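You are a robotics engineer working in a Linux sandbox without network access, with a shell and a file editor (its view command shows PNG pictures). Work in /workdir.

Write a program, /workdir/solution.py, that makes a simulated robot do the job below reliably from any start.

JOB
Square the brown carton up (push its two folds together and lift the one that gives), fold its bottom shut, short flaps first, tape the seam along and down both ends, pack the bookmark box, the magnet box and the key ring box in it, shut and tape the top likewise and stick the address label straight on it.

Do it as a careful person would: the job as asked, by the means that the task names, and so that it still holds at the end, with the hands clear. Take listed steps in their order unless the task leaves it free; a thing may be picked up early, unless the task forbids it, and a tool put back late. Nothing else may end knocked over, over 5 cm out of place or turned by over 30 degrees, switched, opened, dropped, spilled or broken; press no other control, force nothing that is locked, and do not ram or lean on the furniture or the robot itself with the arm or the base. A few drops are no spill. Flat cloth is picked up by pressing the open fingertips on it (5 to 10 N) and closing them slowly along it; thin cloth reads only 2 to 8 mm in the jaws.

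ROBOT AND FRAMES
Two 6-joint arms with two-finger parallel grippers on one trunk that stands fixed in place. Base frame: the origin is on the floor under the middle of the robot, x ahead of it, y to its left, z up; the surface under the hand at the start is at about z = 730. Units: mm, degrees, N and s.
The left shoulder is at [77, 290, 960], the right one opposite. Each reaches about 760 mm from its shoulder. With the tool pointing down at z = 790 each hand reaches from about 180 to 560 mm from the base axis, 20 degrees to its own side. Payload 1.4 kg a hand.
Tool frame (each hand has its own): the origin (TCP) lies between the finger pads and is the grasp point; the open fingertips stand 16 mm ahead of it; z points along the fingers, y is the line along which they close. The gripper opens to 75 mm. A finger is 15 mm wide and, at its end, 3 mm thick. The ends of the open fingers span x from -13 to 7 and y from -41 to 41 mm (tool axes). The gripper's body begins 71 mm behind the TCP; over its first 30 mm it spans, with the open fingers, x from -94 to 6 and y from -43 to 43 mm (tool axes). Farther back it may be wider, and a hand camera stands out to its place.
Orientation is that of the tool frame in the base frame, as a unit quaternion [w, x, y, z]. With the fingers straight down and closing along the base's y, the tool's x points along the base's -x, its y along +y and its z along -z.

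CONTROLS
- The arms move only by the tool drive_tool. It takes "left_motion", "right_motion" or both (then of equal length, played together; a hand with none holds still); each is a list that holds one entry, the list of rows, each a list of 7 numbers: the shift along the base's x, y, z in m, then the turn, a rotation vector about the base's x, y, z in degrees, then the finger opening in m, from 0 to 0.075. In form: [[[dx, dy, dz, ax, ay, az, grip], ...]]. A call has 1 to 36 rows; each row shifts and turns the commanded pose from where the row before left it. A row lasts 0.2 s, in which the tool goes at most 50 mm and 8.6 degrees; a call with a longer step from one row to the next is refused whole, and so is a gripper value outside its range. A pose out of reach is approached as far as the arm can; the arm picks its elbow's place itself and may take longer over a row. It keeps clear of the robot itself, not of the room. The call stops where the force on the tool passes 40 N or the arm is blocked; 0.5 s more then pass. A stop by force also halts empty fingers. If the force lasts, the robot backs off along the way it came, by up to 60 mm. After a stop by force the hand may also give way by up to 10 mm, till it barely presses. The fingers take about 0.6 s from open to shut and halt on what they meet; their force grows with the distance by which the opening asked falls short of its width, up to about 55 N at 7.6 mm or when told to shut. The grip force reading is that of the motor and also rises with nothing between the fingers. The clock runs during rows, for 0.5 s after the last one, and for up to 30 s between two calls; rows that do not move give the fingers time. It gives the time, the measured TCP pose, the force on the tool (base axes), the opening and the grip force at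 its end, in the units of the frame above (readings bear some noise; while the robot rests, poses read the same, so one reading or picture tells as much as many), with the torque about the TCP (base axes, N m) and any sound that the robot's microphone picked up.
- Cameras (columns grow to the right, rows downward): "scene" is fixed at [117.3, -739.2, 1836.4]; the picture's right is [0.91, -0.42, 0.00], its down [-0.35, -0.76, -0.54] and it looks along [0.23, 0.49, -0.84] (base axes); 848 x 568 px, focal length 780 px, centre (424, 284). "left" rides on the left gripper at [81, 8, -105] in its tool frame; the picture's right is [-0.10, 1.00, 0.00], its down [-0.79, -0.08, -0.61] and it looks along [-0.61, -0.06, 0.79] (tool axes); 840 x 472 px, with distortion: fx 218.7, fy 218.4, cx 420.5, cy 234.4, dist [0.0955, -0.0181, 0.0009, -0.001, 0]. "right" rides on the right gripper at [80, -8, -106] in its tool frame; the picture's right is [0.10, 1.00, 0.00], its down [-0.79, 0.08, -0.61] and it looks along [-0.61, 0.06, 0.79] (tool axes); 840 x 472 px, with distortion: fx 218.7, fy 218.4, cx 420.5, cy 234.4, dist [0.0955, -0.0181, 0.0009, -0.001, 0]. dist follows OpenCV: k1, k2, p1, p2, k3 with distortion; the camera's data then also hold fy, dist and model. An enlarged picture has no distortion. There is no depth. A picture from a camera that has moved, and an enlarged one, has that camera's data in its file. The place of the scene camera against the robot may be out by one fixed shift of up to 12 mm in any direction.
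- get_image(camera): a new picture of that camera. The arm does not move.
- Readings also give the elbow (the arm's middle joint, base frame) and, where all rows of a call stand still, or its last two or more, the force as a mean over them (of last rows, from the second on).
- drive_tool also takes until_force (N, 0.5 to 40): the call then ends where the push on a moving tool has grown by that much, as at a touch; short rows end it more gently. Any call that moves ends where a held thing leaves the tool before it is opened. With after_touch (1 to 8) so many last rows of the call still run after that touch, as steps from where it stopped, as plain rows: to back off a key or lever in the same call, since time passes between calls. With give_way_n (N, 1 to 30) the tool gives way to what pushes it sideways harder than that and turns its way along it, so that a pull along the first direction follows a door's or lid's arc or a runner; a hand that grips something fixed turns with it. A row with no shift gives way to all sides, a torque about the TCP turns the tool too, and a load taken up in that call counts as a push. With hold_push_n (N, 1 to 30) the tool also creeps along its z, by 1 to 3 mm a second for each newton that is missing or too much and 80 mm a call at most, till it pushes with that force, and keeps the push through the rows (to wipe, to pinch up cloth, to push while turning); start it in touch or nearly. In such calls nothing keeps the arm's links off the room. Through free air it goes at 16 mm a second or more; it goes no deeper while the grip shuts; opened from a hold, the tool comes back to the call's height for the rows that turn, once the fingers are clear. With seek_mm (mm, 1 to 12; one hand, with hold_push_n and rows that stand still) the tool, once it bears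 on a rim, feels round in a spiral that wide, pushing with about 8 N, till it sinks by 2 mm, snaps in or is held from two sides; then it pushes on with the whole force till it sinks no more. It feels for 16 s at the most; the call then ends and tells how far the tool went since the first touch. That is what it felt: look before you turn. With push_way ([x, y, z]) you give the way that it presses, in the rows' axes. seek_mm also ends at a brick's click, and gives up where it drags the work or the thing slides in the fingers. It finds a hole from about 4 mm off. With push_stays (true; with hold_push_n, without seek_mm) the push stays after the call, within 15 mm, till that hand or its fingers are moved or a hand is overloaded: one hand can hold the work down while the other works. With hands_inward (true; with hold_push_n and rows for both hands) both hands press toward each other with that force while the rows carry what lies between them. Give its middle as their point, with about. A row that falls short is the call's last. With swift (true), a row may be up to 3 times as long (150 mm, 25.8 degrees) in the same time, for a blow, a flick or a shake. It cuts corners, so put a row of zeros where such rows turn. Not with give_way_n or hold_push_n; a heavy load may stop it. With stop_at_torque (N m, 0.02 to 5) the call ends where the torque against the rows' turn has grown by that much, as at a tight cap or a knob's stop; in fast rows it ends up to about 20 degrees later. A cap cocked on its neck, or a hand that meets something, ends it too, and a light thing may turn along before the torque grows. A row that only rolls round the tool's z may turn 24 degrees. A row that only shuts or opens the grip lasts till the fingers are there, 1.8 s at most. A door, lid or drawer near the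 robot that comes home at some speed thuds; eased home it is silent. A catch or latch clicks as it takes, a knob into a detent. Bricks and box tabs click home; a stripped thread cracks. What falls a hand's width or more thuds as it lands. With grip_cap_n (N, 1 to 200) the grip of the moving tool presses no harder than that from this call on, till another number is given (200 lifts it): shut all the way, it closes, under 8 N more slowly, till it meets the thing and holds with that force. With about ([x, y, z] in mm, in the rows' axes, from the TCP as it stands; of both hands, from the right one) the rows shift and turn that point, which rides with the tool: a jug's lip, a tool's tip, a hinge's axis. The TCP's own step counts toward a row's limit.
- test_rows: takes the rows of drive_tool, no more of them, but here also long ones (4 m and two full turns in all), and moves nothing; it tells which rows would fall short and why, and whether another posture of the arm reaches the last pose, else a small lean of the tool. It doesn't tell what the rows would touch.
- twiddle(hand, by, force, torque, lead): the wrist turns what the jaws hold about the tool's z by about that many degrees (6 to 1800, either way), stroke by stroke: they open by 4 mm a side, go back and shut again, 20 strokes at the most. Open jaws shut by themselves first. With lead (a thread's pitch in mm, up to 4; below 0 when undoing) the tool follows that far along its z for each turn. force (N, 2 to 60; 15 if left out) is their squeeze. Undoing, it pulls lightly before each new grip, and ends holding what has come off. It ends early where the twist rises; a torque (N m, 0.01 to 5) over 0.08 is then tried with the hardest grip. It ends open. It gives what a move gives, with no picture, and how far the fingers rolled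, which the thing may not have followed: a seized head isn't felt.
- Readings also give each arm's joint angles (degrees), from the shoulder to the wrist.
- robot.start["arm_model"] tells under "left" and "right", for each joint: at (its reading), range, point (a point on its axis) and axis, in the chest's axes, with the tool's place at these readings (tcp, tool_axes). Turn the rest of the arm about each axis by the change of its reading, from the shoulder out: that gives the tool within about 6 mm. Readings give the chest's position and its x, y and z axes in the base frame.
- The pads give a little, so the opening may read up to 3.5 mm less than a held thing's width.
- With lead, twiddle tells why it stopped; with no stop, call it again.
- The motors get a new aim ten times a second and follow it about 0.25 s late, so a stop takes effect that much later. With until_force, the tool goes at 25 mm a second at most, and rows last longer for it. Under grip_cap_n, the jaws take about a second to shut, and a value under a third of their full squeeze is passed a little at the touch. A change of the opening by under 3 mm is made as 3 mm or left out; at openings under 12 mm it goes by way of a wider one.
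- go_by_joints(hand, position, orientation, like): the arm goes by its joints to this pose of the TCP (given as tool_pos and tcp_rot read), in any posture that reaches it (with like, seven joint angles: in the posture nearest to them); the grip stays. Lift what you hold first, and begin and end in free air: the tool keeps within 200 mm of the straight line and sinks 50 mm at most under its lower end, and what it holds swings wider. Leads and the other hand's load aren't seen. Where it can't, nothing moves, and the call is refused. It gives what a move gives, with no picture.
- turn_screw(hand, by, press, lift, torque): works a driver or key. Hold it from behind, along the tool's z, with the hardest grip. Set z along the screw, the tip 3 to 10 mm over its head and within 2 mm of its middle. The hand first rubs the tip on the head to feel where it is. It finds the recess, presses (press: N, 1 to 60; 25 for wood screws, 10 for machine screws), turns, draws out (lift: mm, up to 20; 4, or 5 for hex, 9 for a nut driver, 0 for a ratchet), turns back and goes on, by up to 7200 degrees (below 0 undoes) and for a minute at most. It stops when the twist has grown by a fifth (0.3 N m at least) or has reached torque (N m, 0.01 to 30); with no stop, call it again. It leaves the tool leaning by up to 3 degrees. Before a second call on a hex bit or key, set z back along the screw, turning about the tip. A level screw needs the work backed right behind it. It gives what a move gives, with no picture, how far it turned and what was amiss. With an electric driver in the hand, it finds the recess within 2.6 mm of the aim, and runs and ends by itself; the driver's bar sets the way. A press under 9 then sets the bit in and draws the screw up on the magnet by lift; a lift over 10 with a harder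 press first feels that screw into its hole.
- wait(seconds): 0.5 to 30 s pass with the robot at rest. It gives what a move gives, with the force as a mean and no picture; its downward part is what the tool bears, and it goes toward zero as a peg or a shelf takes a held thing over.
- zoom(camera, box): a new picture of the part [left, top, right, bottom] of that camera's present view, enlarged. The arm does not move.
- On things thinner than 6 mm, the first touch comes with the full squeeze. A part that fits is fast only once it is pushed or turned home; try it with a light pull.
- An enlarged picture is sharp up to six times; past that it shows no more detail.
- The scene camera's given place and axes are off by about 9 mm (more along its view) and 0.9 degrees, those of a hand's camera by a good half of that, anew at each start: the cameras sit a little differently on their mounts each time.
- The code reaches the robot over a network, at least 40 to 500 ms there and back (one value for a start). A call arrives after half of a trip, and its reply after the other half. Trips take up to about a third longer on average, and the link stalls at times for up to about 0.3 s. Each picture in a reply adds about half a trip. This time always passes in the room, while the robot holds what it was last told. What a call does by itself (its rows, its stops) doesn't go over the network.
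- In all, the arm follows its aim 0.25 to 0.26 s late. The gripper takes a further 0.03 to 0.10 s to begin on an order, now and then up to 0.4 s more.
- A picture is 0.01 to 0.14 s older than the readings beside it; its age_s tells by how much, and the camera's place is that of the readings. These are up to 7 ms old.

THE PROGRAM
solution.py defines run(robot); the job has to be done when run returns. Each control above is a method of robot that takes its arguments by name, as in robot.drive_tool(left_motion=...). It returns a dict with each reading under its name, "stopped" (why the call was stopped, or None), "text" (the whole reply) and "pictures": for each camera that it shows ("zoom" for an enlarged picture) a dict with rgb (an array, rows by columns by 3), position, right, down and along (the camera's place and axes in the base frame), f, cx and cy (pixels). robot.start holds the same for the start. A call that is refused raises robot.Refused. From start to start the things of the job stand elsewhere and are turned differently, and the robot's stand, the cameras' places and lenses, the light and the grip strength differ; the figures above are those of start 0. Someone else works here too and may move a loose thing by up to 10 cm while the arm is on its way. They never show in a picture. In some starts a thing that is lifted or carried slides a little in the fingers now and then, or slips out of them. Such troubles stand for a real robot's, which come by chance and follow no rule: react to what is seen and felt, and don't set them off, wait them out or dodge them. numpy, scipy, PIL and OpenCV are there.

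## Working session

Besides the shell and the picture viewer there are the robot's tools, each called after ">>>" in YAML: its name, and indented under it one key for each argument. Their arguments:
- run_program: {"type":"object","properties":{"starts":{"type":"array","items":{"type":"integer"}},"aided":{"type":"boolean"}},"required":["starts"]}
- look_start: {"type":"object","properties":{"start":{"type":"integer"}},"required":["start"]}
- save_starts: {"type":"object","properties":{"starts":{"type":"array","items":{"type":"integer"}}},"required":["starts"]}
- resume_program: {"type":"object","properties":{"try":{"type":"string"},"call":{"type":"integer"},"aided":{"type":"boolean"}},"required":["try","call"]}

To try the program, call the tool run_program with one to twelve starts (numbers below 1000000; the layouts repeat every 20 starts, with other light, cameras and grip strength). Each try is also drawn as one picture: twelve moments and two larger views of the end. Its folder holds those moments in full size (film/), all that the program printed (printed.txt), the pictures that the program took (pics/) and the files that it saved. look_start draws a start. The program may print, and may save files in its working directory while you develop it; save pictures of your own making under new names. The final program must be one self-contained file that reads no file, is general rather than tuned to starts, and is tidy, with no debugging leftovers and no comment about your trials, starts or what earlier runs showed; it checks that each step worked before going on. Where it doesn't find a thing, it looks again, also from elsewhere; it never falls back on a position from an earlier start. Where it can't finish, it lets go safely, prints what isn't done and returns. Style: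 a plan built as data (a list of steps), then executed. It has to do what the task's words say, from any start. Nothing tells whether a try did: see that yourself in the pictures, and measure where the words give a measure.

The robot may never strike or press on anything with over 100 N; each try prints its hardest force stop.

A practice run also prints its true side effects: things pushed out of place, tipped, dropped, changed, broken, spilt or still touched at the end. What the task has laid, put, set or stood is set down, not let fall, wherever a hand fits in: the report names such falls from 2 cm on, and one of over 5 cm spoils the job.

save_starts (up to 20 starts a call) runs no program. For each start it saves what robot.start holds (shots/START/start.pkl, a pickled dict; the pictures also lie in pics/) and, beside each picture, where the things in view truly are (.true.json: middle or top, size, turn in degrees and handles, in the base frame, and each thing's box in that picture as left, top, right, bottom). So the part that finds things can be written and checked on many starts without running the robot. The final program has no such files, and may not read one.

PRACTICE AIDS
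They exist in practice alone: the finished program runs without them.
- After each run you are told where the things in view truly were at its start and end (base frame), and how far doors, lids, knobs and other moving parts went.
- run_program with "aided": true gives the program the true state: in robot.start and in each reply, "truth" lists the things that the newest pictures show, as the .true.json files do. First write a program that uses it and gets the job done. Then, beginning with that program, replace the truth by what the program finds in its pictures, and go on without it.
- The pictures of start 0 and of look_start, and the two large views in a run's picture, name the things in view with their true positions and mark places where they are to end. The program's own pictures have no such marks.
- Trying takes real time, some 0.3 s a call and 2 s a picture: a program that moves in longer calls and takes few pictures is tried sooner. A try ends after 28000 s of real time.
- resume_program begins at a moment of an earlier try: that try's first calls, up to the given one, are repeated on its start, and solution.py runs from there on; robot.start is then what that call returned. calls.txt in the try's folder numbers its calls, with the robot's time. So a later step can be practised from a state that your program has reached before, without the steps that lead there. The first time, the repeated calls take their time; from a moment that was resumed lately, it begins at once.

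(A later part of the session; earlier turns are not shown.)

```bash
cd /workdir/dev && grep -n "#413\|#414\|#417\|#412" ../runs/102_start84/log.txt | cut -c1-700; grep -n "choose\|turn the carton" ../runs/102_start84/log.txt | cut -c1-200 | tail; cat ../fin/z_plan.py; cat off.py; grep -h "robot's body" ../runs/*/log.txt | grep "^#" | cut -c1-150 | tail -40
```

```text
400:#412 tip_over:3017/m R[326,-291,737] F[0,0,0] g0 c[334,-247,830] w88 b:90,90,90,90 t:0,0,1,0
401:#413 tip_over:3018/m R[311,-320,750] F[0,0,-1] g0 c[328,-252,814] w88 b:90,90,90,90 t:0,0,1,0 >> right hand out of reach, approached as far as the arm can: row 9 (row 9: the arm would meet the robot's body; short by 5.0 mm and 0.0 degrees)
402:#414 tip_over:3020/m R[311,-320,751] F[0,1,-2] g0  >> right hand out of reach, approached as far as the arm can: row 1 (row 1: the arm would meet the robot's body; short by 28.0 mm and 0.0 degrees)
406:#417 back_off:3331/m R[311,-319,751] F[0,0,0] g25  >> right hand out of reach, approached as far as the arm can: row 2 (row 2: the arm would meet the robot's body; short by 10.0 mm and 0.0 degrees)


# ---------------------------------------------------------------- the plan

Step = namedtuple("Step", "words action arguments", defaults=((),))
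PLAN = [
    Step("find the things", survey),
    Step("set the boxes aside", clear_boxes),
    Step("lay the tape gun ready", ready_gun),
    Step("square the carton up", square_up),
    Step("stand it bottom up", stand_up),
    Step("set it square", set_square),
    Step("fold the bottom's short flaps", fold_shorts),
    Step("fold the bottom's long flaps", fold_longs),
    Step("tape the bottom", tape),
    Step("check the bottom's tape", check_tape),
    Step("set the carton sideways", set_sideways),
    Step("tip it over", tip_over),
    Step("stand it on its bottom", stand_on_bottom),
    *(Step(f"pack the {name}", pack, (name,)) for name in BOXES),
    Step("bring the carton before the robot", bring_before),
    Step("fold the top's short flaps", fold_shorts),
    Step("fold the top's long flaps", fold_longs),
    Step("tape the top", tape),
    Step("check the top's tape", check_tape),
    Step("stick the label on", stick_label),
    Step("press it down", press_label),
    Step("check the label", check_label),
    Step("put the tape gun back", return_gun),
]
TRIES = 4


def back_off(job, hand):
    """Lets go of the carton and takes the hand away from it."""
    arm = job.rig[hand]
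    here = arm.here().gripping(max(arm.gap(), min(arm.gap() + 25, 75.0) * (arm.read("finger_force") > 4)))
    ways = [[here, here.back(back), here.back(back).up(up)] for back in (50, 25, 0) for up in (50, 20, 0)]
    way = best(ways, lambda aims, floor: min(arm.solve(aim)[1] for aim in aims[1:]), 0)[0]
    try:
        job.rig.move(*({hand: aim} for aim in way), speed=12, loose=True)
    except Trouble as trouble:
        print(f"Backing off: {trouble}.")


def free_hands(job, keep=()):
    """After a trouble: notes what has slipped out, sets down what has not, and looks for what fell."""
    rig = job.rig
    rig.take_reading(rig.robot.wait(seconds=1))
    for hand, load in list(job.loads.items()):
        if rig[hand].gap() < load.gap - 6:
            below = rig[hand].cargo.carried(rig[hand].here())
            job.leave(hand, load.origin.placed(below.centre, below.yaw))
            job.lost.add((load.name, hand))
    for hand in HANDS:
        if hand not in job.loads and not (hand == LEFT and job.holding) and norm(rig[hand].aim.tcp - PARK[hand].tcp) > 20:
            back_off(job, hand)
    for hand in [hand for hand, load in job.loads.items() if load.name not in keep]:
        put_back(job, hand)
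    for name, hand in sorted(job.lost):
        job.find(name, hand)
        job.lost.remove((name, hand))


def take_stock(job):
    """After a trouble: frees the hands, looks at the carton anew, and fetches a tape gun that has strayed."""
    free_hands(job, [LABEL])
    if job.gun_home is not None and not job.holding:
        job.find(CARTON, RIGHT, afresh=True)
    if job.gun_home is not None and not job.labelled and not lies_ready(job):
        ready_gun(job)


def attempt(job, step):
    """Tries a step a few times, and tells whether it was done."""
    tries, troubled = TRIES, False
    while tries > 0:
        try:
            if troubled:
                take_stock(job)
            troubled = False
            step.action(job, *step.arguments)
            return True
        except Moved as news:
            print(f"About to {step.words}: {news}.")
            tries, troubled = tries - 0.25, any(map(job.busy, HANDS))
        except (Trouble, job.rig.robot.Refused) as trouble:
            print(f"Trying to {step.words}: {trouble}.")
            tries, troubled = tries - 1, True
    return False


def give_up(job):
    job.holding, job.lost = False, set()
    try:
        free_hands(job)
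        job.park(*HANDS)
    except (Trouble, job.rig.robot.Refused) as trouble:
        print(f"Letting go: {trouble}.")


def run(robot):
    job = Job(robot)
    for number, step in enumerate(PLAN):
        if not attempt(job, step):
            give_up(job)
            print("Not done: " + "; ".join(step.words for step in PLAN[number:]) + ".")
            return
    print("The carton is packed, taped shut and labelled.")
"""offline access to the final modules and to recorded runs"""
import sys,os,glob,types,json,pickle
os.makedirs('/tmp/off',exist_ok=True); os.chdir('/tmp/off')
_src=''.join(open(f).read() for f in sorted(glob.glob('/workdir/fin/[a-z]_*.py')))+open('/workdir/dev/hook.py').read()
mod=types.ModuleType('solution'); sys.modules['solution']=mod; exec(compile(_src,'/tmp/off/solution.py','exec'),mod.__dict__); open('/tmp/off/solution.py','w').write(_src)
globals().update({k:v for k,v in mod.__dict__.items() if not k.startswith('__')})
mod.Fixed=namedtuple('Fixed','solids'); mod.SPY[:]=[None]; mod._log=sys.stdout
def rundir(r): return sorted(glob.glob(f'/workdir/runs/{r}' if '_' in r else f'/workdir/runs/{r}*'))[0] if r else sorted(glob.glob('/workdir/runs/*'),key=os.path.getmtime)[-1]
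def obj(r,name): return undump(open(glob.glob(f'{rundir(r)}/{name}*')[0],'rb').read())
def metas(r):
    f=open(rundir(r)+'/views.pkl','rb'); o=[]
    while True:
        try: o.append(pickle.load(f))
        except EOFError: return o
def views_of(r,rig=None,pick=None):
    fs=[f for f in sorted(glob.glob(rundir(r)+'/pics/*.png'),key=lambda f:int(os.path.basename(f).split('_')[0])) if not os.path.basename(f).startswith('000')]
    M=metas(r); o=[]; fs=fs[len(fs)-M[-1]['number']:] if len(fs)>M[-1]['number'] and False else fs
    for k,m in enumerate(M):
        if pick is not None and k not in pick and k-len(M) not in pick: continue
        v=View.__new__(View); v.__dict__.update(m); v.file=fs[m['number']-1]; assert v.hand in v.file,(v.file,v.hand); v.rgb=cv2.imread(v.file)[...,::-1].copy()
        if rig: v.place(rig)
        o.append(v)
    return o
def save(im,n='a'): cv2.imwrite(f'/workdir/w/{n}.png',np.ascontiguousarray(im[...,::-1]))
def tile(ims,cols):
    ims=list(ims)+[np.zeros_like(ims[0])]*(-len(ims)%cols); return np.vstack([np.hstack(ims[i:i+cols]) for i in range(0,len(ims),cols)])
def true_things(s):
    T={}
    for f in glob.glob(f'/workdir/shots/{s%20}/pics/*.true.json'):
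        for t in json.load(open(f))['things']: T[t['name']]=t
    return T

def shots(run,pics):
    """the views with these picture numbers, placed"""
    job=undump(open(sorted(glob.glob(rundir(run)+'/state*'))[0],'rb').read())
    return views_of(run,job.rig,[k for k,m in enumerate(metas(run)) if m['number'] in pics])
def drawn(v,things,col=(255,0,0),im=None):
    im=v.rgb.copy() if im is None else im
    for t in things:
        for a,b in t.edges():
            P=np.linspace(t.at(*a),t.at(*b),8); px=v.pixels(P)
            if (((P-v.centre)@v.rotation)[:,2]>5).all(): cv2.polylines(im,[np.round(px*8).astype('i4')],False,col,1,cv2.LINE_AA,3)
    return im
#19 set_down:1630/m L[283,237,749] F[0,-1,-2] g54  >> left hand out of reach, approached as far as the arm can: row 1 (row 1: the arm would meet the r
#401 approach:1578/t L[253,22,919] F[0,0,1] g50  >> left hand out of reach, approached as far as the arm can: row 23 (row 23: the arm would meet the r
#153 approach:1600/t L[223,-171,789] F[-1,3,0] g0  >> left hand out of reach, approached as far as the arm can: row 10 (row 10: the arm would meet the
#526 approach:1633/t L[273,-69,780] F[0,2,1] g0  >> left hand out of reach, approached as far as the arm can: row 21 (row 21: the arm would meet the r
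#145 approach:1649/t L[264,-87,784] F[-1,3,1] g0  >> left hand out of reach, approached as far as the arm can: row 22 (row 22: the arm would meet the 
#153 approach:1649/t L[268,-88,781] F[0,0,0] g0  >> left hand out of reach, approached as far as the arm can: row 21 (row 21: the arm would meet the r
#161 approach:1649/t L[268,-84,783] F[-1,2,0] g0  >> left hand out of reach, approached as far as the arm can: row 22 (row 22: the arm would meet the 
#510 tip_over:2778/m R[308,-162,784] F[0,0,-1] g0 c[347,-55,881] w88 b:90,90,90,90 t:7,0,0,1 >> right hand out of reach, approached as far as the arm 
#513 back_off:3045/m R[306,-162,784] F[0,0,0] g25  >> right hand out of reach, approached as far as the arm can: row 2 (row 2: the arm would meet the 
#528 tip_over:2778/m R[309,-137,775] F[0,0,-1] g0 c[349,-44,881] w88 b:90,90,90,90 t:7,0,0,1 >> right hand out of reach, approached as far as the arm 
#531 back_off:3045/m R[308,-142,781] F[0,1,-1] g25  >> right hand out of reach, approached as far as the arm can: row 3 (row 3: the arm would meet the
#545 tip_over:2778/m R[309,-110,765] F[1,1,-1] g0 c[342,-38,881] w88 b:90,90,90,90 t:7,0,1,1 >> right hand out of reach, approached as far as the arm 
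#548 back_off:3045/m R[308,-112,765] F[-1,1,-1] g25  >> right hand out of reach, approached as far as the arm can: row 2 (row 2: the arm would meet th
#162 approach:1658/t L[252,-159,786] F[-1,4,0] g0  >> left hand out of reach, approached as far as the arm can: row 28 (row 28: the arm would meet the
#172 approach:1658/t L[251,-155,783] F[0,-3,0] g0  >> left hand out of reach, approached as far as the arm can: row 28 (row 28: the arm would meet the
#183 approach:1658/t L[252,-154,786] F[0,1,0] g0  >> left hand out of reach, approached as far as the arm can: row 28 (row 28: the arm would meet the 
#192 approach:1658/t L[252,-159,787] F[0,-2,0] g0  >> left hand out of reach, approached as far as the arm can: row 28 (row 28: the arm would meet the
#234 approach:1658/t L[244,-162,785] F[0,2,0] g0  >> left hand out of reach, approached as far as the arm can: row 28 (row 28: the arm would meet the 
#157 back_off:3085/m L[242,-172,733] F[0,0,-1] g25 c[385,-262,736] w2 b:0,0,0,0 t:0,0,0,0 >> left hand out of reach, approached as far as the arm can:
#321 prise:2134/m L[233,-169,763] F[0,0,0] g0 R[272,-418,752] F[0,0,1] g26  >> left hand out of reach, approached as far as the arm can: row 2 (row 2:
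#394 prise:2136/f L[236,-165,730] F[0,1,0] g0  >> left hand out of reach, approached as far as the arm can: row 5 (row 5: the arm would meet the robot
#402 prise:2155/m L[238,-162,734] F[1,-3,-1] g0  >> left hand out of reach, approached as far as the arm can: row 5 (row 5: the arm would meet the rob
#618 prise:2155/m L[238,-165,735] F[2,-3,-2] g0  >> left hand out of reach, approached as far as the arm can: row 5 (row 5: the arm would meet the rob
#747 prise:2155/m L[241,-159,733] F[1,-3,0] g0 c[386,-249,737] w2 b:0,0,0,0 t:0,0,0,-0 >> left hand out of reach, approached as far as the arm can: ro
#144 squeeze:2122/m L[394,-102,731] F[2,12,5] g0 d[-18,-28,22] R[323,-459,754] F[-2,-7,0] g27 d[-8,48,27] c[364,-288,740] w2 b:0,0,0,0 t:0,0,0,0 >> ri
#147 back_off:3055/m R[319,-447,758] F[-1,-3,-1] g26  >> right hand out of reach, approached as far as the arm can: row 1 (row 1: the arm would meet t
#150 view_from:1586/t R[319,-434,766] F[0,1,0] g75  >> right hand out of reach, approached as far as the arm can: row 1 (row 1: the arm would meet the
#601 approach:1655/t L[324,-12,857] F[-1,-1,0] g50 c[405,-154,782] w92 b:90,90,90,90 t:64,87,6,-1 >> left hand out of reach, approached as far as the 
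#454 _inj:3458/m R[187,-27,1066] F[3,-2,2] g22  >> right hand out of reach, approached as far as the arm can: row 1 (row 1: the arm would meet the rob
#524 _inj:3458/m R[187,-31,1069] F[4,-4,-1] g22  >> right hand out of reach, approached as far as the arm can: row 5 (row 5: the arm would meet the ro
#527 _inj:3458/m R[187,-31,1069] F[4,-4,1] g22  >> right hand out of reach, approached as far as the arm can: row 1 (row 1: the arm would meet the rob
#413 tip_over:3018/m R[311,-320,750] F[0,0,-1] g0 c[328,-252,814] w88 b:90,90,90,90 t:0,0,1,0 >> right hand out of reach, approached as far as the arm
#414 tip_over:3020/m R[311,-320,751] F[0,1,-2] g0  >> right hand out of reach, approached as far as the arm can: row 1 (row 1: the arm would meet the 
#417 back_off:3331/m R[311,-319,751] F[0,0,0] g25  >> right hand out of reach, approached as far as the arm can: row 2 (row 2: the arm would meet the 
```

```bash
cd /workdir/dev && cat > /tmp/c2.py <<'E'
import sys; sys.path.insert(0,'/workdir/dev')
from off import *
print=builtins.print
job=upgrade(obj('102_start84','state11')); mod.RIG[:]=[job.rig]
c=job.carton; print(c.centre.round(),c.yaw, turning_ease(job,c,-100))
c=c.placed(vec(383,-51,0),76); print(turning_ease(job,c,-100))
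arm=job.rig[RIGHT]
for back in (0,20,35,40,45):
  for up in (0,10,30,100):
    a=receiver(c,85,back).up(up); q,m=arm.solve(a); rd=balls(RIGHT,chain(RIGHT,q-arm.model.error(q)),0)[:-5]
    g=gaps(rd[:,:3],OWN_BODY)-rd[:,3]; i=np.unravel_index(g.argmin(),g.shape)
    print(back,up,a.point.round(),q.round(),g.min().round(1),i,len(rd),rd[i[1]].round())
job=upgrade(obj('102_start84','state10')); 
spots = nearest_first(both_ways(15, 2) + [-45, -60, -75], both_ways(20, 2), both_ways(6, 1) + [12, 18])
R=sorted(((turning_ease(job,job.carton.placed(vec(400 + x, -50 + y, 0), 78 + yaw),-15),x,y,yaw) for x,y,yaw in spots),reverse=True)
print([tuple(round(float(v)) for v in r) for r in R[:15]])
E
python3 /tmp/c2.py; W=200 ./T 102_start84 10 | head -40
```

```text
[385. -50. 861.] 75.74352311581725 0.9780075397411849
0.040536262226282815
0 0 [ 328. -293.  737.] [-33.  47. 129.  11.  31.  -7.] 21.1 (np.int64(0), np.int64(79)) 91 [ 204. -351.  793.   22.]
0 10 [ 328. -293.  747.] [-33.  45. 130.  12.  31.  -7.] 21.0 (np.int64(0), np.int64(79)) 91 [ 204. -351.  803.   22.]
0 30 [ 328. -293.  767.] [-33.  40. 130.  16.  31.  -7.] 21.1 (np.int64(0), np.int64(79)) 91 [ 204. -351.  823.   22.]
0 100 [ 328. -293.  837.] [-33.  26. 130.  31.  31.  -7.] 32.3 (np.int64(0), np.int64(79)) 91 [ 204. -351.  893.   22.]
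20 0 [ 319. -308.  739.] [-36.  48. 127.  18.  31. -14.] 12.5 (np.int64(0), np.int64(79)) 91 [ 196. -367.  795.   22.]
20 10 [ 319. -308.  749.] [-36.  45. 127.  20.  31. -14.] 12.6 (np.int64(0), np.int64(79)) 91 [ 196. -366.  805.   22.]
20 30 [ 319. -308.  769.] [-36.  41. 128.  23.  31. -14.] 12.7 (np.int64(0), np.int64(79)) 91 [ 196. -366.  825.   22.]
20 100 [ 319. -308.  839.] [-36.  27. 128.  38.  31. -14.] 27.6 (np.int64(0), np.int64(79)) 91 [ 196. -366.  895.   22.]
35 0 [ 313. -320.  747.] [-39.  47. 125.  25.  32. -19.] 6.2 (np.int64(0), np.int64(79)) 91 [ 189. -378.  803.   22.]
35 10 [ 313. -320.  757.] [-39.  45. 126.  26.  32. -19.] 6.3 (np.int64(0), np.int64(79)) 91 [ 189. -378.  813.   22.]
35 30 [ 313. -320.  777.] [-39.  40. 126.  30.  32. -19.] 6.4 (np.int64(0), np.int64(79)) 91 [ 189. -378.  833.   22.]
35 100 [ 313. -320.  847.] [-39.  27. 125.  44.  32. -19.] 29.8 (np.int64(0), np.int64(79)) 91 [ 190. -377.  903.   22.]
40 0 [ 311. -323.  749.] [-40.  47. 125.  27.  32. -20.] 4.1 (np.int64(0), np.int64(79)) 91 [ 187. -382.  806.   22.]
40 10 [ 311. -323.  759.] [-40.  44. 125.  28.  32. -20.] 4.2 (np.int64(0), np.int64(79)) 91 [ 187. -382.  816.   22.]
40 30 [ 311. -323.  779.] [-40.  40. 126.  32.  32. -20.] 4.3 (np.int64(0), np.int64(79)) 91 [ 187. -382.  836.   22.]
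40 100 [ 311. -323.  849.] [-39.  27. 125.  46.  32. -20.] 30.9 (np.int64(0), np.int64(79)) 91 [ 188. -381.  906.   22.]
45 0 [ 309. -327.  752.] [-40.  46. 124.  29.  32. -22.] 2.0 (np.int64(0), np.int64(79)) 91 [ 185. -385.  808.   22.]
45 10 [ 309. -327.  762.] [-40.  44. 125.  30.  32. -22.] 2.1 (np.int64(0), np.int64(79)) 91 [ 185. -385.  818.   22.]
45 30 [ 309. -327.  782.] [-40.  40. 125.  34.  32. -22.] 2.2 (np.int64(0), np.int64(79)) 91 [ 185. -385.  838.   22.]
45 100 [ 309. -327.  852.] [-40.  27. 124.  48.  32. -22.] 32.3 (np.int64(0), np.int64(79)) 91 [ 186. -385.  908.   22.]
[(16, -30, 20, 18), (16, -45, 40, 18), (16, -60, 20, 12), (16, -75, 40, 18), (16, 30, -20, -6), (16, -30, 0, 12), (16, -45, 20, 18), (16, -45, 20, 6), (16, -60, 20, 18), (16, -75, 40, 12), (16, -45, 40, 6), (16, -60, 40, 12), (16, -60, 0, 12), (16, -75, 20, 18), (16, -75, 20, 12)]
== 10 set the carton sideways
  see carton p66 m0.89/1184 [430,-119,861] y52 err[0,-2,0]~1 sh88 fl[90,90,90,90] 
  see carton p68 m0.86/2672 [430,-116,861] y53 err[0,2,0]~1 sh88 fl[90,90,90,90] 
#344 steer/m L[497,-26,875] F[2,-1,0] g0 R[363,-205,878] F[1,1,1] g0 
#347 steer/m L[482,-49,874] F[5,2,-1] g0 R[379,-181,879] F[-4,-4,1] g0 c[431,-114,861] w88 b:90,90,90,90
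#348 steer/m L[471,-52,873] F[7,4,0] g0 d[-6,-4,8] R[366,-183,877] F[-2,-4,0] g0 c[420,-118,861] w88 b:90,90,90,90
#349 steer/m L[473,-48,873] F[0,0,0] g0 R[363,-188,877] F[2,0,-1] g0 c[419,-118,861] w88 b:90,90,90,90
#350 steer/m L[485,-31,931] F[-2,0,-1] g0 R[351,-206,934] F[0,0,-1] g0 
  see carton p70 m0.87/2688 [419,-118,861] y51 err[0,0,0]~1 sh88 fl[90,90,90,90] 
  see carton p72 m0.81/2416 [419,-119,861] y52 err[-1,-1,0]~2 sh88 fl[90,90,90,90] 
#359 steer/m L[433,11,880] F[-1,1,2] g0 R[406,-250,876] F[1,0,0] g0 
#362 steer/m L[368,-20,874] F[2,0,-1] g0 R[469,-220,876] F[-2,-1,0] g0 c[416,-120,861] w88 b:90,90,90,90
#363 steer/m L[441,-21,875] F[-3,0,0] g0 R[396,-219,875] F[2,0,1] g0 
#364 steer/m L[436,-38,874] F[2,4,1] g0 R[399,-202,876] F[1,-5,1] g0 c[416,-119,861] w88 b:90,90,90,90
#365 steer/m L[404,31,870] F[2,3,-1] g0 R[365,-134,875] F[0,-5,1] g0 c[385,-52,861] w88 b:90,90,90,90
#366 steer/m L[404,38,873] F[-2,0,-1] g0 R[366,-140,874] F[-1,0,0] g0 
#367 steer/m L[408,58,932] F[0,0,-1] g0 R[360,-162,932] F[0,-1,-2] g0 
  see carton p74 m0.83/2656 [385,-51,861] y75 err[0,1,0]~1 sh88 fl[90,90,90,90] 
  see carton p76 m0.82/2672 [385,-51,861] y75 err[0,0,0]~1 sh88 fl[90,90,90,90] 
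#376 steer/m L[415,57,878] F[1,0,0] g0 R[358,-159,878] F[0,-1,0] g0 
#379 steer/m L[401,32,876] F[2,5,-1] g0 R[365,-133,878] F[-2,-6,1] g0 c[386,-51,861] w88 b:90,90,90,90
#380 steer/m L[402,32,875] F[2,6,-1] g0 R[365,-132,877] F[-2,-6,1] g0 c[386,-50,861] w88 b:90,90,90,90
#381 steer/m L[404,38,877] F[0,-1,0] g0 R[365,-138,877] F[1,0,0] g0 
#382 steer/m L[408,59,933] F[-1,1,0] g0 R[362,-159,936] F[1,0,-2] g0 
  see carton p78 m0.81/2608 [385,-50,861] y75 err[-1,0,0]~1 sh88 fl[90,90,90,90] 
  see carton p80 m0.89/2608 [384,-50,861] y76 err[-2,0,0]~1 sh88 fl[90,90,90,90] 
#389 steer/m L[411,59,876] F[-1,0,0] g0 R[356,-158,878] F[0,0,1] g0 
#391 steer/m L[401,33,876] F[4,5,0] g0 R[364,-131,877] F[-2,-6,1] g0 
#392 steer/m L[401,33,875] F[3,5,0] g0 R[365,-131,876] F[-3,-5,1] g0 
#393 steer/m L[404,38,877] F[0,1,0] g0 R[367,-137,876] F[0,1,0] g0 
#394 steer/m L[406,59,934] F[1,0,-1] g0 R[365,-159,934] F[0,0,-2] g0 
  see carton p82 m0.82/2624 [385,-50,861] y76 err[-1,0,0]~1 sh88 fl[90,90,90,90] 
== 10 done call 396 cpu 6
```

```bash
cd /workdir/fin && cat f_job.py
```

```text
# ---------------------------------------------------------------- the job's state, and looking at it

CARTON, GUN, FEEDER, LABEL = "carton", "tape gun", "label feeder", "label"
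PARK = {hand: Aim(vec(200, 500 * SIDE[hand], 1040), leaning(50 * SIDE[hand], 20), 75.0) for hand in HANDS}
CLEAR_SIGHT = ry(-9)[:, 2]  # in the tool frame: the middle of what the camera sees past the fingers
GOOD_MATCH = 0.62
Load = namedtuple("Load", "name origin gap")
Load.__doc__ = "What a hand carries: its name, how it lay before, and how far it keeps the fingers apart."


def nearest_first(*offsets):
    """All combinations of the offsets, those from the start of each list first."""
    ranks = sorted(itertools.product(*(range(len(values)) for values in offsets)), key=norm)
    return [tuple(values[k] for values, k in zip(offsets, rank)) for rank in ranks]


def both_ways(step, count):
    return [0] + [sign * step * k for k in range(1, count + 1) for sign in (1, -1)]


def displacement(a, b):
    return float(np.linalg.norm(a.outline - replace(a, centre=b.centre, rotation=b.rotation).outline, axis=1).max())


def choose(options, score, what, enough=25, least=2):
    option, margin = best(options, score, enough)
    if margin < least:
        raise Trouble(f"there is no room to {what}")
    return option


class Job:
    """What is known of the room, and the means to look at it."""

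    def __init__(self, robot):
        self.rig = Rig(robot)
        self.things = self.rig.things
        self.things.update(unknown=Unknown(vec(0, 0, 0), np.eye(3)), table=Table(vec(100, 330, TABLE_Z), np.eye(3)))
        self.tints = self.gun_home = self.hold = None
        self.last_seen = None  # the carton, as opposed to where it is taken to be
        self.loads, self.lost = {}, set()
        self.fold_force = 17  # with which the flat carton's folds are pushed next
        self.crease_rise = -2.0  # by which the fingertip is then aimed above their crease
        self.holding = False  # whether the left hand keeps the long flaps down
        self.sealed = False  # whether one whole strip of tape lies over them
        self.labelled = False

    @property
    def carton(self):
        return self.things[CARTON]

    @carton.setter
    def carton(self, carton):
        self.things[CARTON] = carton

    @contextmanager
    def supposing(self, name, thing):
        """For planning: the room with one thing elsewhere."""
        actual, self.things[name] = self.things[name], thing
        try:
            yield
        finally:
            self.things[name] = actual

    def space(self, thing, *without, overhang=15):
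        """How far a thing would be from all others, and from hanging too far over the table's edge."""
        foot = thing.outline[thing.outline[:, 2] < thing.outline[:, 2].min() + 12]
        return min(gaps(thing.outline, self.rig.solids("table", *without)).min(),
                   overhang + 20 - self.things["table"].overhang(foot))

    def park(self, *hands):
        away = {hand: PARK[hand] for hand in hands if norm(self.rig[hand].aim.tcp - PARK[hand].tcp) > 20}
        self.rig.travel(away)

    def take(self, hand, name, aim, gap):
        """Notes that the hand has shut on a thing, which lies in it as if the hand were at the aim."""
        self.loads[hand] = Load(name, self.things.pop(name), gap)
        self.rig[hand].cargo = self.loads[hand].origin.seen_from(aim)

    def leave(self, hand, place):
        """Notes that the hand's load now lies at that place, if that is of any concern."""
        name, self.rig[hand].cargo = self.loads.pop(hand).name, None
        self.things.update({name: place} if place else {})

    def sight_load(self, hand, cameras, turns=("roll", "pitch", "turn")):
        """Measures how the load lies in the hand."""
        arm, name = self.rig[hand], self.loads[hand].name
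        views, here = [View(self.rig, camera) for camera in cameras], arm.here()
        fit = refine(arm.cargo.carried(here), views, self.screens(name), ("x", "y", "z", *turns))
        if fit.match < GOOD_MATCH:
            raise Trouble(f"the {name} can't be made out in the hand")
        arm.cargo = fit.thing.seen_from(here)

    def view_from(self, hand, eye, target):
        """Takes the camera to about the eye, with the target in plain sight."""
        arm, solids, other = self.rig[hand], self.rig.solids(), self.rig[OTHER[hand]].bulk()

        def aims():
            for *shift, roll in nearest_first((0, -50, 50, -100, -160), both_ways(65, 2), (0, -50, 50, 100), both_ways(30, 3)):
                rotation = axes(target - eye - shift, SHOULDER[hand] - eye - 150 * UP) @ rz(roll) @ ry(9)
                yield Aim(eye + shift - rotation @ arm.model.mount_at, rotation, 75.0 if arm.cargo is None else 0.0)

        def score(aim, floor):
            q, margin = arm.solve(aim)
            return 3 * margin if 3 * margin <= max(floor, 0) else min(3 * margin, self.rig.clearance(hand, q, 75, solids, other))

        self.rig.travel({hand: choose(aims(), score, f"look with the {hand} hand", least=8)})
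        return View(self.rig, hand)

    def screens(self, name):
        """What may hide a thing from the cameras."""
        held = [self.rig[hand].cargo.carried(self.rig[hand].here()) for hand, load in self.loads.items() if load.name != name]
        standing = [thing for other, thing in self.things.items() if other not in (name, "unknown", "table")]
        return ROBOT_BODY + [part for thing in standing + held for part in thing.blocks()]

    def search(self, name, views):
        """Looks for a thing widely round its last place, or, in many views, everywhere."""
        others, last = self.screens(name), self.things.get(name)
        if name == CARTON:
            if last is None:
                return find_flat_carton(views, others)
            return find_carton([last] + [self.last_seen] * (self.last_seen.upright != last.upright), views, others)
        near = None if last is None or len(views) > 4 else last.centre
        if name in BOXES:
            floors = [TABLE_Z] + [TABLE_Z + 30] * int(last is not None and self.things["table"].overhang([last.centre]) > -100)
            return max((find_box(name, views, self.tints, others, near, floor) for floor in floors), key=worth)
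        if name == GUN:
            return find_gun(views, self.tints, others)
        return find_feeder(views, self.tints, others, near)

    def accept(self, name, fit, doubt=0.0):
        """Notes a fit if it is good, and tells whether it was."""
        good = fit.match > GOOD_MATCH + doubt and fit.seen > 250
        if good:
            thing = fit.thing
            if name in BOXES and name in self.things:
                thing = thing.placed(thing.centre, wrap(thing.yaw, self.things[name].yaw, 180))
            self.things[name] = thing
            self.last_seen = thing if name == CARTON else self.last_seen
        return good

    def busy(self, hand):
        return hand in self.loads or self.rig[hand].cargo is not None or any(self.rig[hand].aim.push)

    def find(self, name, hand, free=(), spans=None, afresh=False):
        """Goes and looks at a thing, or at what is most like it, from more and more places until it is found."""
        if not self.busy(OTHER[hand]):
            self.park(OTHER[hand])
        views, centre = [], self.things[name].centre

        def sights():
            for turn, out, height, short in ((0, 170, 300, 0), (-50, 200, 280, 0), (50, 200, 280, 50), (0, 100, 350, 80)):
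                away = unit(at_height(SHOULDER[hand] - centre, 0))
                yield centre + out * rz(turn) @ away + height * UP, centre - short * away
            yield from SURVEYS[0][hand]

        for (eye, target), doubt in itertools.zip_longest(sights(), (0.14, 0.08, 0.04), fillvalue=0):
            views.append(self.view_from(hand, vec(*eye), vec(*target)))
            if not afresh and self.accept(name, locate(self.things[name], views, self.screens(name), {**NEARBY, **(spans or {})}, free), doubt):
                return
            fit = self.search(name, views)
            if self.accept(name, fit, doubt):
                return
            centre = fit.thing.centre if fit.seen else centre
        raise Trouble(f"the {name} can't be found")

    def glance(self, name, hands, free=(), spans=None):
        """Looks at a thing from where the hands are. Tells whether it was seen near its last place."""
        views = [View(self.rig, hand) for hand in hands]
        fit = locate(self.things[name], views, self.screens(name), {**NEARBY, **(spans or {})}, free)
        if fit.match < 0.8:
            wider = locate(self.things[name], views, self.screens(name), {**(spans or {}), "x": 28, "y": 28, "yaw": 12}, free)
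            fit = wider if wider.match > fit.match + 0.12 else fit
        return self.accept(name, fit, -0.06 if name == CARTON and displacement(self.carton, fit.thing) < 9 else 0.02)

    def approach(self, name, goals, free=(), leeway=18):
        """Brings the hands up to a thing and makes sure that it still lies there."""
        goals = {hand: goals[hand] for hand in HANDS if hand in goals}
        before = self.things[name]
        try:
            self.rig.travel(goals)
        except Blocked:
            self.park(*(hand for hand in HANDS if hand in goals or not self.busy(hand)))
            self.rig.travel(goals)
        if not self.glance(name, goals, free):
            self.find(name, next(iter(goals)), free)
            if displacement(before, self.things[name]) < leeway:
                self.rig.travel(goals)
        if displacement(before, self.things[name]) >= leeway:
            raise Moved(f"the {name} has moved")


CALIBRATION_JOINTS = {
    LEFT: ((43, 43, 50, 55, 123, 38), (29, 35, 70, 34, 52, -52), (19, 31, 102, -16, 20, -9),
           (50, 19, 155, -75, 110, 84), (39, 35, 62, 70, 82, -76), (-57, 13, 134, 72, 27, 3),
           (20, 39, 60, 75, 67, 58), (94, 1, 152, -72, 158, -85), (15, -73, 146, 35, 65, 62)),
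    RIGHT: ((36, 42, 71, 76, 156, 94), (-35, 14, 153, -53, 30, 42), (-21, 35, 83, 66, 47, 43),
            (36, 39, 75, 78, 122, -21), (-18, 7, 115, 14, 38, -100), (32, 4, 155, -73, 121, 33),
            (57, 6, 151, -42, 158, -110), (37, 48, 45, 58, 111, 38), (32, -54, 165, -9, 123, 44))}
# Eyes and targets: a first round over the table, and a second for what that missed.
SURVEYS = ({LEFT: (((290, 230, 1090), (340, 170, 730)), ((420, 120, 1100), (580, 80, 760)), ((300, 60, 1090), (330, -30, 730))),
            RIGHT: (((300, -200, 1100), (360, -170, 730)), ((420, -300, 1100), (560, -250, 740)),
                    ((380, -500, 1090), (520, -560, 750)), ((260, -480, 1090), (300, -570, 730)))},
           {LEFT: (((260, 60, 1060), (220, 90, 730)), ((400, 280, 1080), (560, 120, 760)), ((380, -20, 1100), (480, -60, 730))),
            RIGHT: (((260, -330, 1080), (260, -280, 730)), ((380, -120, 1100), (500, -40, 730)), ((330, -640, 1060), (440, -620, 750)))})
LEVEL_SPREAD = vec(0.5, 0.5, 6)  # of the frame's roll, pitch and height


def look_round(job, sights, hand):
    views = [job.view_from(hand, vec(*eye), vec(*target)) for eye, target in sights[hand]]
    job.park(hand)
    return views


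def reframe(job, views, tilt, shift):
    """Tilts and shifts the frame in which the arms are reckoned. The things stay at their heights."""
    def anew(point):
        return TABLE_Z * UP + tilt @ (point - TABLE_Z * UP) + shift

    for hand, arm in job.rig.arms.items():
        arm.model = replace(arm.model, shift=anew(SHOULDER[hand] + arm.model.shift) - SHOULDER[hand], tilt=tilt @ arm.model.tilt)
        arm.aim = arm.here()
    for name, thing in job.things.items():
        job.things[name] = thing.placed(anew(thing.centre), thing.yaw)
    for view in views:
        view.place(job.rig)


def level(job, views, names):
    """Levels the frame on the named things, which all stand on the table."""
    rows, rises = [], []
    for name in names:
        thing = job.things[name]
        seen = refine(thing, views, job.screens(name), ("x", "y", "z", "yaw")).thing
        job.things[name] = thing.placed(seen.centre, seen.yaw)
        rows.append(vec(*np.radians([seen.centre[1], -seen.centre[0]]), 1) * LEVEL_SPREAD)
        rises.append(seen.centre[2] - thing.centre[2])
    rows, weights = np.array(rows), np.ones(len(rows))
    for _ in range(10):
        values = np.linalg.solve(rows.T * weights @ rows + np.eye(3), rows.T * weights @ rises)
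        weights = 1 / (1 + ((rises - rows @ values) / 2) ** 2)
    roll, pitch, rise = values * LEVEL_SPREAD
    reframe(job, views, spin((-roll, -pitch, 0)), -rise * UP)


def survey(job):
    """Calibrates the arms on the table and the leaflet, and finds all things of the job."""
    rig, views, overview = job.rig, [], []
    job.park(*HANDS)
    for hand in HANDS:
        for joints in CALIBRATION_JOINTS[hand]:
            rig.travel({hand: Aim(*forward(hand, vec(*joints)), 75.0)})
            views.append(View(rig, hand))
        overview += look_round(job, SURVEYS[0], hand)
    views += overview
    leaflet, match, _ = find_leaflet(views[::2], calibrate(rig, views))
    if match < GOOD_MATCH:
        raise Trouble("the leaflet can't be made out")
    job.things["leaflet"], job.tints = replace(leaflet, centre=at_height(leaflet.centre, TABLE_Z)), table_tints(views)
    level(job, views, ["leaflet"])
    names = missing = [FEEDER, *BOXES, GUN, CARTON]
    for sights in (*SURVEYS[1:], None):
        missing = [name for name in missing if not job.accept(name, job.search(name, overview))]
        if missing and sights is None:
            raise Trouble(f"the {' and the '.join(missing)} can't be found")
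        if missing:
            overview += [view for hand in HANDS for view in look_round(job, sights, hand)]
    level(job, views, ["leaflet", *names])
    plate = locate(Plate(vec(0, 0, 0), np.eye(3)), views, [], {"x": 21}, ["z"])
    reframe(job, views, np.eye(3), vec(-plate.thing.centre[0] * (plate.match > GOOD_MATCH), 0, 0))
    table = find_table(views, job.screens("table"))
    if table.match < GOOD_MATCH:
        raise Trouble("the table's edges can't be made out")
    job.things["table"] = table.thing
    del job.things["unknown"]
```

```bash
cd /workdir/dev && cat ../fin/l_pack.py; W=200 ./T 102_start85 1 | head -60;  W=200 ./T 102_start85 14 | head -30
```

```text
# ---------------------------------------------------------------- packing

Berth = namedtuple("Berth", "across along end lean")
Berth.__doc__ = """A box's place on the carton's floor, the end of the carton that the fingers point to, and
their lean across it, which keeps the wrist off the far flap."""
BERTHS = {"bookmark box": Berth(-33, 0, 1, 0), "magnet box": Berth(38, -45, -1, 14), "key ring box": Berth(38, 58, 1, 14)}
CARTON_FLOOR = -47


def packing_grasp(name):
    """The box is held off its middle, so that the gripper stays in the middle of the carton."""
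    berth = BERTHS[name]
    return Grasp(15, 22 - berth.along * berth.end, 0, 0, BOXES[name][0][2] - 23)


def berthed(carton, name, up=0):
    """A box in its berth; or, leaning, above it and nearer the carton's middle."""
    berth, size = BERTHS[name], BOXES[name][0]
    across, lean = berth.across * np.interp(up, (40, 100), (1, 0.5)), berth.lean * (up > 0)
    height = CARTON_FLOOR + size[2] / 2 + size[1] / 2 * abs(cos_sin(lean)[1]) + up
    return Box(carton.at(across, berth.along, height), carton.rotation @ ry(-lean) @ rz(90 * berth.end), size)


def lies_in(carton, box):
    across, along, height = (box.centre - carton.centre) @ carton.rotation
    return abs(across) < 75 and abs(along) < 105 and height < 35


def facing_right_hand(box):
    """The box, seen so that its x points away from the right shoulder."""
    return box.placed(box.centre, wrap(box.yaw, heading(box.centre - SHOULDER[RIGHT]), 180))


def handing_ease(job, name, box, floor):
    box = facing_right_hand(box)
    least = grasp_ease(job, RIGHT, name, box, packing_grasp(name), floor)
    return min(least, job.rig.ease([{RIGHT: box_aim(box, packing_grasp(name)).up(130)}], [name], floor))


def lower_into_carton(job, name):
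    """Takes the box that the right hand holds down into its berth, lets go of it and comes out again."""
    rig, arm = job.rig, job.rig[RIGHT]

    def over(up, grip=0.0):
        return {RIGHT: held.aim_for(berthed(job.carton, name, up), grip)}

    held = arm.cargo
    job.approach(CARTON, over(200), SIDES)
    job.sight_load(RIGHT, [RIGHT], ("pitch", "turn"))
    held = arm.cargo
    rig.move(over(200))
    rig.settle(RIGHT)
    if not rig.move(over(100), over(40), speed=5, touch=8):
        rig.settle(RIGHT)
        rig.move(over(3), speed=4, touch=6)
    height = arm.here().tcp[2] - over(1)[RIGHT].tcp[2]
    way_out = [up for up in (40, 100, 190) if up > height] or [200]
    if height > 36:
        rig.move(*map(over, way_out), speed=14)
        raise Trouble(f"something stopped the {name} on its way into the carton")
    job.leave(RIGHT, berthed(job.carton, name))
    opening = held.size[1] + 9
    rig.grip([RIGHT], opening)
    rig.move(*(over(up, opening) for up in way_out), speed=14, loose=True)


def pack(job, name):
    if not lies_in(job.carton, job.things[name]):
        if handing_ease(job, name, job.things[name], 8) <= 8:
            pass_on(job, LEFT, name, lambda place: handing_ease(job, name, place, 14) > 14)
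        job.park(LEFT)
        job.things[name] = facing_right_hand(job.things[name])
        pick_box(job, RIGHT, name, packing_grasp(name))
        lower_into_carton(job, name)
    if not job.glance(name, [RIGHT], ["z", "pitch"], {"x": 14, "y": 14}):
        job.find(name, RIGHT)
    if not lies_in(job.carton, job.things[name]):
        raise Trouble(f"the {name} is not in the carton")
    del job.things[name]


def bring_before(job):
    """Sets the packed carton before the robot."""
    carry(job, folding_place(job))
== 1 set the boxes aside
  see bookmark p26 m0.98/540 [234,-13,742] y-79 err[0,3,0] 0.2 
#73 pick_box/m L[235,-10,775] F[0,1,1] g60 
#76 pick_box/m L[233,-11,738] F[-1,0,1] g60 
#79 pick_box/g L[233,-11,736] F[1,-2,2] g41 
#80 lift_off/m L[232,-10,788] F[0,0,-1] g41 
#81 move_box/t L[350,195,884] F[2,-1,0] g41 
#82 move_box/t L[264,269,821] F[1,0,-1] g41 
#83 set_down/m L[265,270,781] F[0,0,0] g41 
#84 set_down/m L[266,268,772] F[0,0,0] g41 
#85 set_down/m L[267,267,767] F[-1,1,0] g41 
#86 set_down/g L[266,267,766] F[1,0,0] g60 
#87 set_down/m L[266,267,844] F[0,0,-1] g60 
#88 move_box/g L[266,267,844] F[-1,0,-1] g75 
  see bookmark p27 m0.88/672 [270,268,772] y0 err[-3,3,0] 0.3 
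  see magnet p28 m1.00/492 [323,-18,746] y-77 err[-1,4,0] 0.7 
#92 pick_box/m L[323,-12,774] F[0,1,0] g75 
#95 pick_box/m L[321,-13,737] F[0,0,1] g75 
#97 pick_box/g L[321,-11,735] F[-1,1,0] g54 
#98 lift_off/m L[322,-12,788] F[2,-1,-1] g54 
#99 move_box/t L[266,205,877] F[1,-1,-1] g54 
#100 move_box/t L[232,353,820] F[0,1,-1] g54 
#101 set_down/m L[233,353,780] F[0,-1,0] g54 
#102 set_down/m L[233,352,772] F[0,-1,0] g54 
#103 set_down/m L[232,353,767] F[0,-1,1] g54 
#104 set_down/g L[232,352,766] F[-1,0,0] g73 
#105 set_down/m L[232,352,844] F[0,0,-1] g73 
#106 move_box/g L[232,352,844] F[0,0,0] g73 
  see magnet p29 m1.00/468 [240,352,776] y-0 err[-4,2,0] 0.8 
== 1 done call 107 cpu 3
== 14 pack the magnet box
PRINT Trying to pack the magnet box: the magnet box can't be taken where it lies.
#564 free_hands:3339 
#565 back_off/m R[350,-185,999] F[-2,0,-1] g51 
  see carton p102 m0.97/2112 [368,-191,783] y17 err[1,1,1]~2 sh92 fl[-2,-1,1,0] 
PRINT Trying to pack the magnet box: the magnet box can't be taken where it lies.
#569 free_hands:3339 
#570 back_off/m R[300,-208,1089] F[0,-1,-1] g75 
  see carton p103 m0.98/2128 [367,-190,783] y17 err[0,3,1]~2 sh92 fl[-2,-1,1,0] 
PRINT Trying to pack the magnet box: the magnet box can't be taken where it lies.
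#574 free_hands:3339 
#575 back_off/m R[296,-210,1087] F[-1,0,-1] g75 
  see carton p104 m0.97/2112 [367,-190,783] y16 err[0,3,1]~1 sh92 fl[-1,-1,0,-1] 
PRINT Trying to pack the magnet box: the magnet box can't be taken where it lies.
== 14 FAILED call 578 cpu 8
```

```bash
cd /workdir/dev && cat top.py | head -30; cat > /tmp/c3.py <<'E'
import sys; sys.path.insert(0,'/workdir/dev')
from off import *
print=builtins.print
job=upgrade(obj('102_start85','state14')); mod.RIG[:]=[job.rig]
name='magnet box'
for n,t in job.things.items(): print(n,t.centre.round(),round(t.yaw))
print([(tuple(g),round(m)) for g,m in box_grasps(job,LEFT,name,job.things[name])][:10])
spots = nearest_first(both_ways(25, 5), both_ways(20, 3), (0, 25, 50))
R=[]
for x,y,yaw in spots:
    p=job.things[name].laid(job.things["table"], vec(350 + x, y, 0), yaw)
    s=job.space(p,name)
    if s>10: R.append((round(handing_ease(job,name,p,-50)),round(s),350+x,y,yaw))
print(sorted(R,reverse=True)[:20])
E
python3 /tmp/c3.py; python3 fm.py 102_start85 11
```

```text
"""top views of states"""
from off import *
print=builtins.print
S=0.5
def px(p): return tuple(np.round([(400-p[1])*S,(820-p[0])*S]).astype(int).tolist())
def top(things,title='',extra=(),bulks=()):
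    im=np.full((int(760*S),int(1200*S),3),255,'u1')
    for x in range(100,820,100): cv2.line(im,px((x,400)),px((x,-800)),(235,235,235)); cv2.putText(im,str(x),px((x,400)),0,.3,(0,0,0))
    for y in range(-700,400,100): cv2.line(im,px((820,y)),px((60,y)),(235,235,235)); cv2.putText(im,str(y),px((70,y)),0,.3,(0,0,0))
    cv2.line(im,px((161,420)),px((161,-420)),(0,0,0))
    for k,t in list(things.items())+[('x',e) for e in extra]:
        col={'table':(120,120,120),CARTON:(170,90,0),FEEDER:(0,0,0),GUN:(0,150,150),'leaflet':(0,0,255),'x':(255,0,0)}.get(k,(0,160,0))
        for a,b in t.edges(): cv2.line(im,px(t.at(*a)),px(t.at(*b)),col,1,cv2.LINE_AA)
        if k in (FEEDER,'table'):
            b=t.blocks()[k=='table']; P=[b.centre+b.rotation@(b.half*(i,j,1)) for i,j in((1,1),(1,-1),(-1,-1),(-1,1))]; cv2.polylines(im,[np.array([px(p) for p in P])],True,col)
    for B in bulks:
        for b in B: cv2.circle(im,px(b),max(1,int(b[3]*S)),(200,0,200))
    cv2.putText(im,title,(30,14),0,.5,(0,0,0)); im[-1]=im[:,-1]=0; return im
if __name__=='__main__':
    from dry3 import surveyed
    save(tile([top((surveyed(int(a)) if a.isdigit() else obj(*a.split(':')) if ':' in a else undump(open(f'/tmp/off/{a}.pkl','rb').read())).things,a) for a in sys.argv[1:]],3))
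table [148. 211. 730.] 0
leaflet [ 521. -251.  730.] -7
label feeder [430.  96. 805.] 3
key ring box [278. 123. 744.] -8
carton [ 373. -186.  783.] 16
magnet box [240. 352. 776.] 0
tape gun [ 362. -655.  759.] 34
[((0, 0, 0, 0, 0), 5), ((0, 15, 0, 0, 0), 7), ((0, -15, 0, 0, 0), 5), ((-10, 0, 0, 0, 0), 20), ((-10, 15, 0, 0, 0), 27), ((-10, -15, 0, 0, 0), 17), ((-20, 0, 0, 0, 0), 22), ((-20, 15, 0, 0, 0), 22), ((-20, -15, 0, 0, 0), 22), ((-30, 0, 0, 0, 0), 8)]
[(23, 11, 300, 20, 50), (21, 23, 325, 20, 25), (16, 13, 325, 40, 50), (14, 17, 325, 40, 25), (12, 31, 325, 0, 25), (9, 31, 300, 0, 50), (7, 35, 275, 0, 50), (7, 15, 275, 20, 50), (6, 25, 325, 0, 0), (6, 23, 325, 20, 0), (6, 22, 325, 40, 0), (5, 12, 350, 0, 25), (1, 22, 325, 20, 50), (-3, 20, 275, -20, 50), (-4, 48, 300, 0, 25), (-4, 31, 300, 20, 25), (-4, 31, 300, -20, 25), (-4, 15, 300, 40, 25), (-5, 24, 325, 0, 50), (-7, 24, 325, -20, 25)]
['00_0s.png', '01_36s.png', '02_62s.png', '03_104s.png', '04_182s.png', '05_259s.png', '06_325s.png', '07_449s.png', '08_617s.png', '09_801s.png', '10_893s.png', '11_1009s.png']
```

View /workdir/w/a.png

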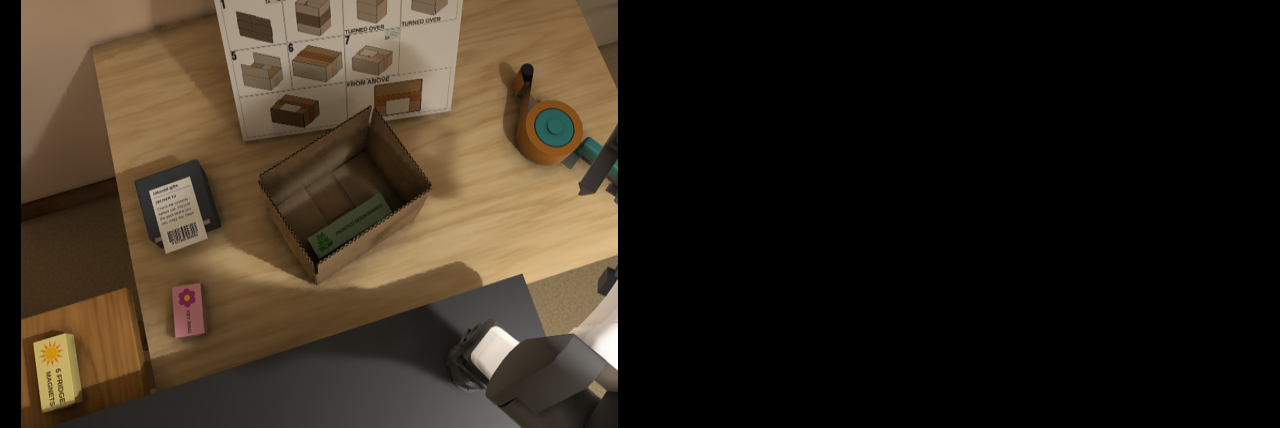

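```bash
cd /workdir/dev && W=170 ./T 102_start86 1 | grep -v "REJ\|view_from" | head -100; python3 fm.py 102_start86 5 7 9 11
```

```text
== 1 set the boxes aside
  see bookmark p26 m0.93/648 [308,156,742] y-92 err[-3,-1,0] 0.3 
#75 pick_box/m L[309,145,774] F[0,0,-1] g60 
#76 pick_box/m L[309,147,737] F[0,0,0] g60 
#79 pick_box/g L[309,145,735] F[0,0,-1] g41 
#80 lift_off/m L[308,144,789] F[1,0,-1] g41 
#81 move_box/t L[404,132,901] F[0,0,-1] g30  >>  7: the held thing left the tool
PRINT Trying to set the boxes aside:  7: the held thing left the tool.
#82 free_hands:3339 
#83 back_off/m L[383,141,996] F[0,0,0] g0 
  see bookmark p33 m0.65/2172 [389,121,742] y-81 err[2,-2,-28] 3.6 
  see bookmark p34 m0.76/348 [381,113,742] y-87 err[-6,-10,-28] -1.9 
PRINT About to set the boxes aside: the bookmark box has moved.
PRINT Trying to set the boxes aside: the bookmark box can't be found.
#122 free_hands:3339 
#123 back_off/m L[337,-21,950] F[-2,1,-1] g75 
  see bookmark p46 m0.66/1164 [397,123,742] y-78 err[10,0,-28] 7.1 
PRINT About to set the boxes aside: the bookmark box has moved.
  see bookmark p47 m0.71/420 [396,125,742] y-74 err[9,2,-28] 10.8 
#135 pick_box/m L[393,133,781] F[1,0,-1] g66 
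#136 pick_box/s L[393,133,781] F[1,0,-1] g66  >> left hand out of reach, approached as far as the arm can: row 1 (row 1: joint 6 at its end (1 is at the shoulder); short 
#137 pick_box/s L[393,132,781] F[1,0,-1] g66  >> left hand out of reach, approached as far as the arm can: row 1 (row 1: joint 6 at its end (1 is at the shoulder); short 
#138 pick_box/m L[392,131,781] F[0,-1,0] g66  >> left hand out of reach, approached as far as the arm can: row 1 (row 1: joint 6 at its end (1 is at the shoulder); short 
#139 pick_box/m L[392,130,778] F[-1,0,0] g66  >> left hand out of reach, approached as far as the arm can: row 1 (row 1: joint 6 at its end (1 is at the shoulder); short 
#140 pick_box/m L[392,130,774] F[0,0,0] g66  >> left hand out of reach, approached as far as the arm can: row 1 (row 1: joint 6 at its end (1 is at the shoulder); short b
PRINT Trying to set the boxes aside: left hand out of reach, approached as far as the arm can: row 1 (row 1: joint 6 at its end (1 is at the shoulder).
#141 free_hands:3339 
#142 back_off/m L[394,145,867] F[0,1,0] g66 
  see bookmark p48 m0.70/540 [411,98,742] y-68 err[24,-25,-28] 16.8 
PRINT About to set the boxes aside: the bookmark box has moved.
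  see magnet p53 m0.69/1860 [413,61,746] y-61 err[-3,0,0] -0.4 
#157 pick_box/m L[417,58,783] F[1,0,1] g75 
#160 pick_box/m L[420,56,740] F[-1,0,0] g75 
#163 pick_box/g L[418,59,741] F[0,0,0] g59 
#164 lift_off/m L[394,34,796] F[1,0,-1] g38  >>  8: the held thing left the tool
PRINT Trying to set the boxes aside:  8: the held thing left the tool.
== 1 FAILED call 164 cpu 37
['00_0s.png', '01_17s.png', '02_36s.png', '03_61s.png', '04_79s.png', '05_99s.png', '06_111s.png', '07_164s.png', '08_195s.png', '09_237s.png', '10_294s.png', '11_338s.png']
```

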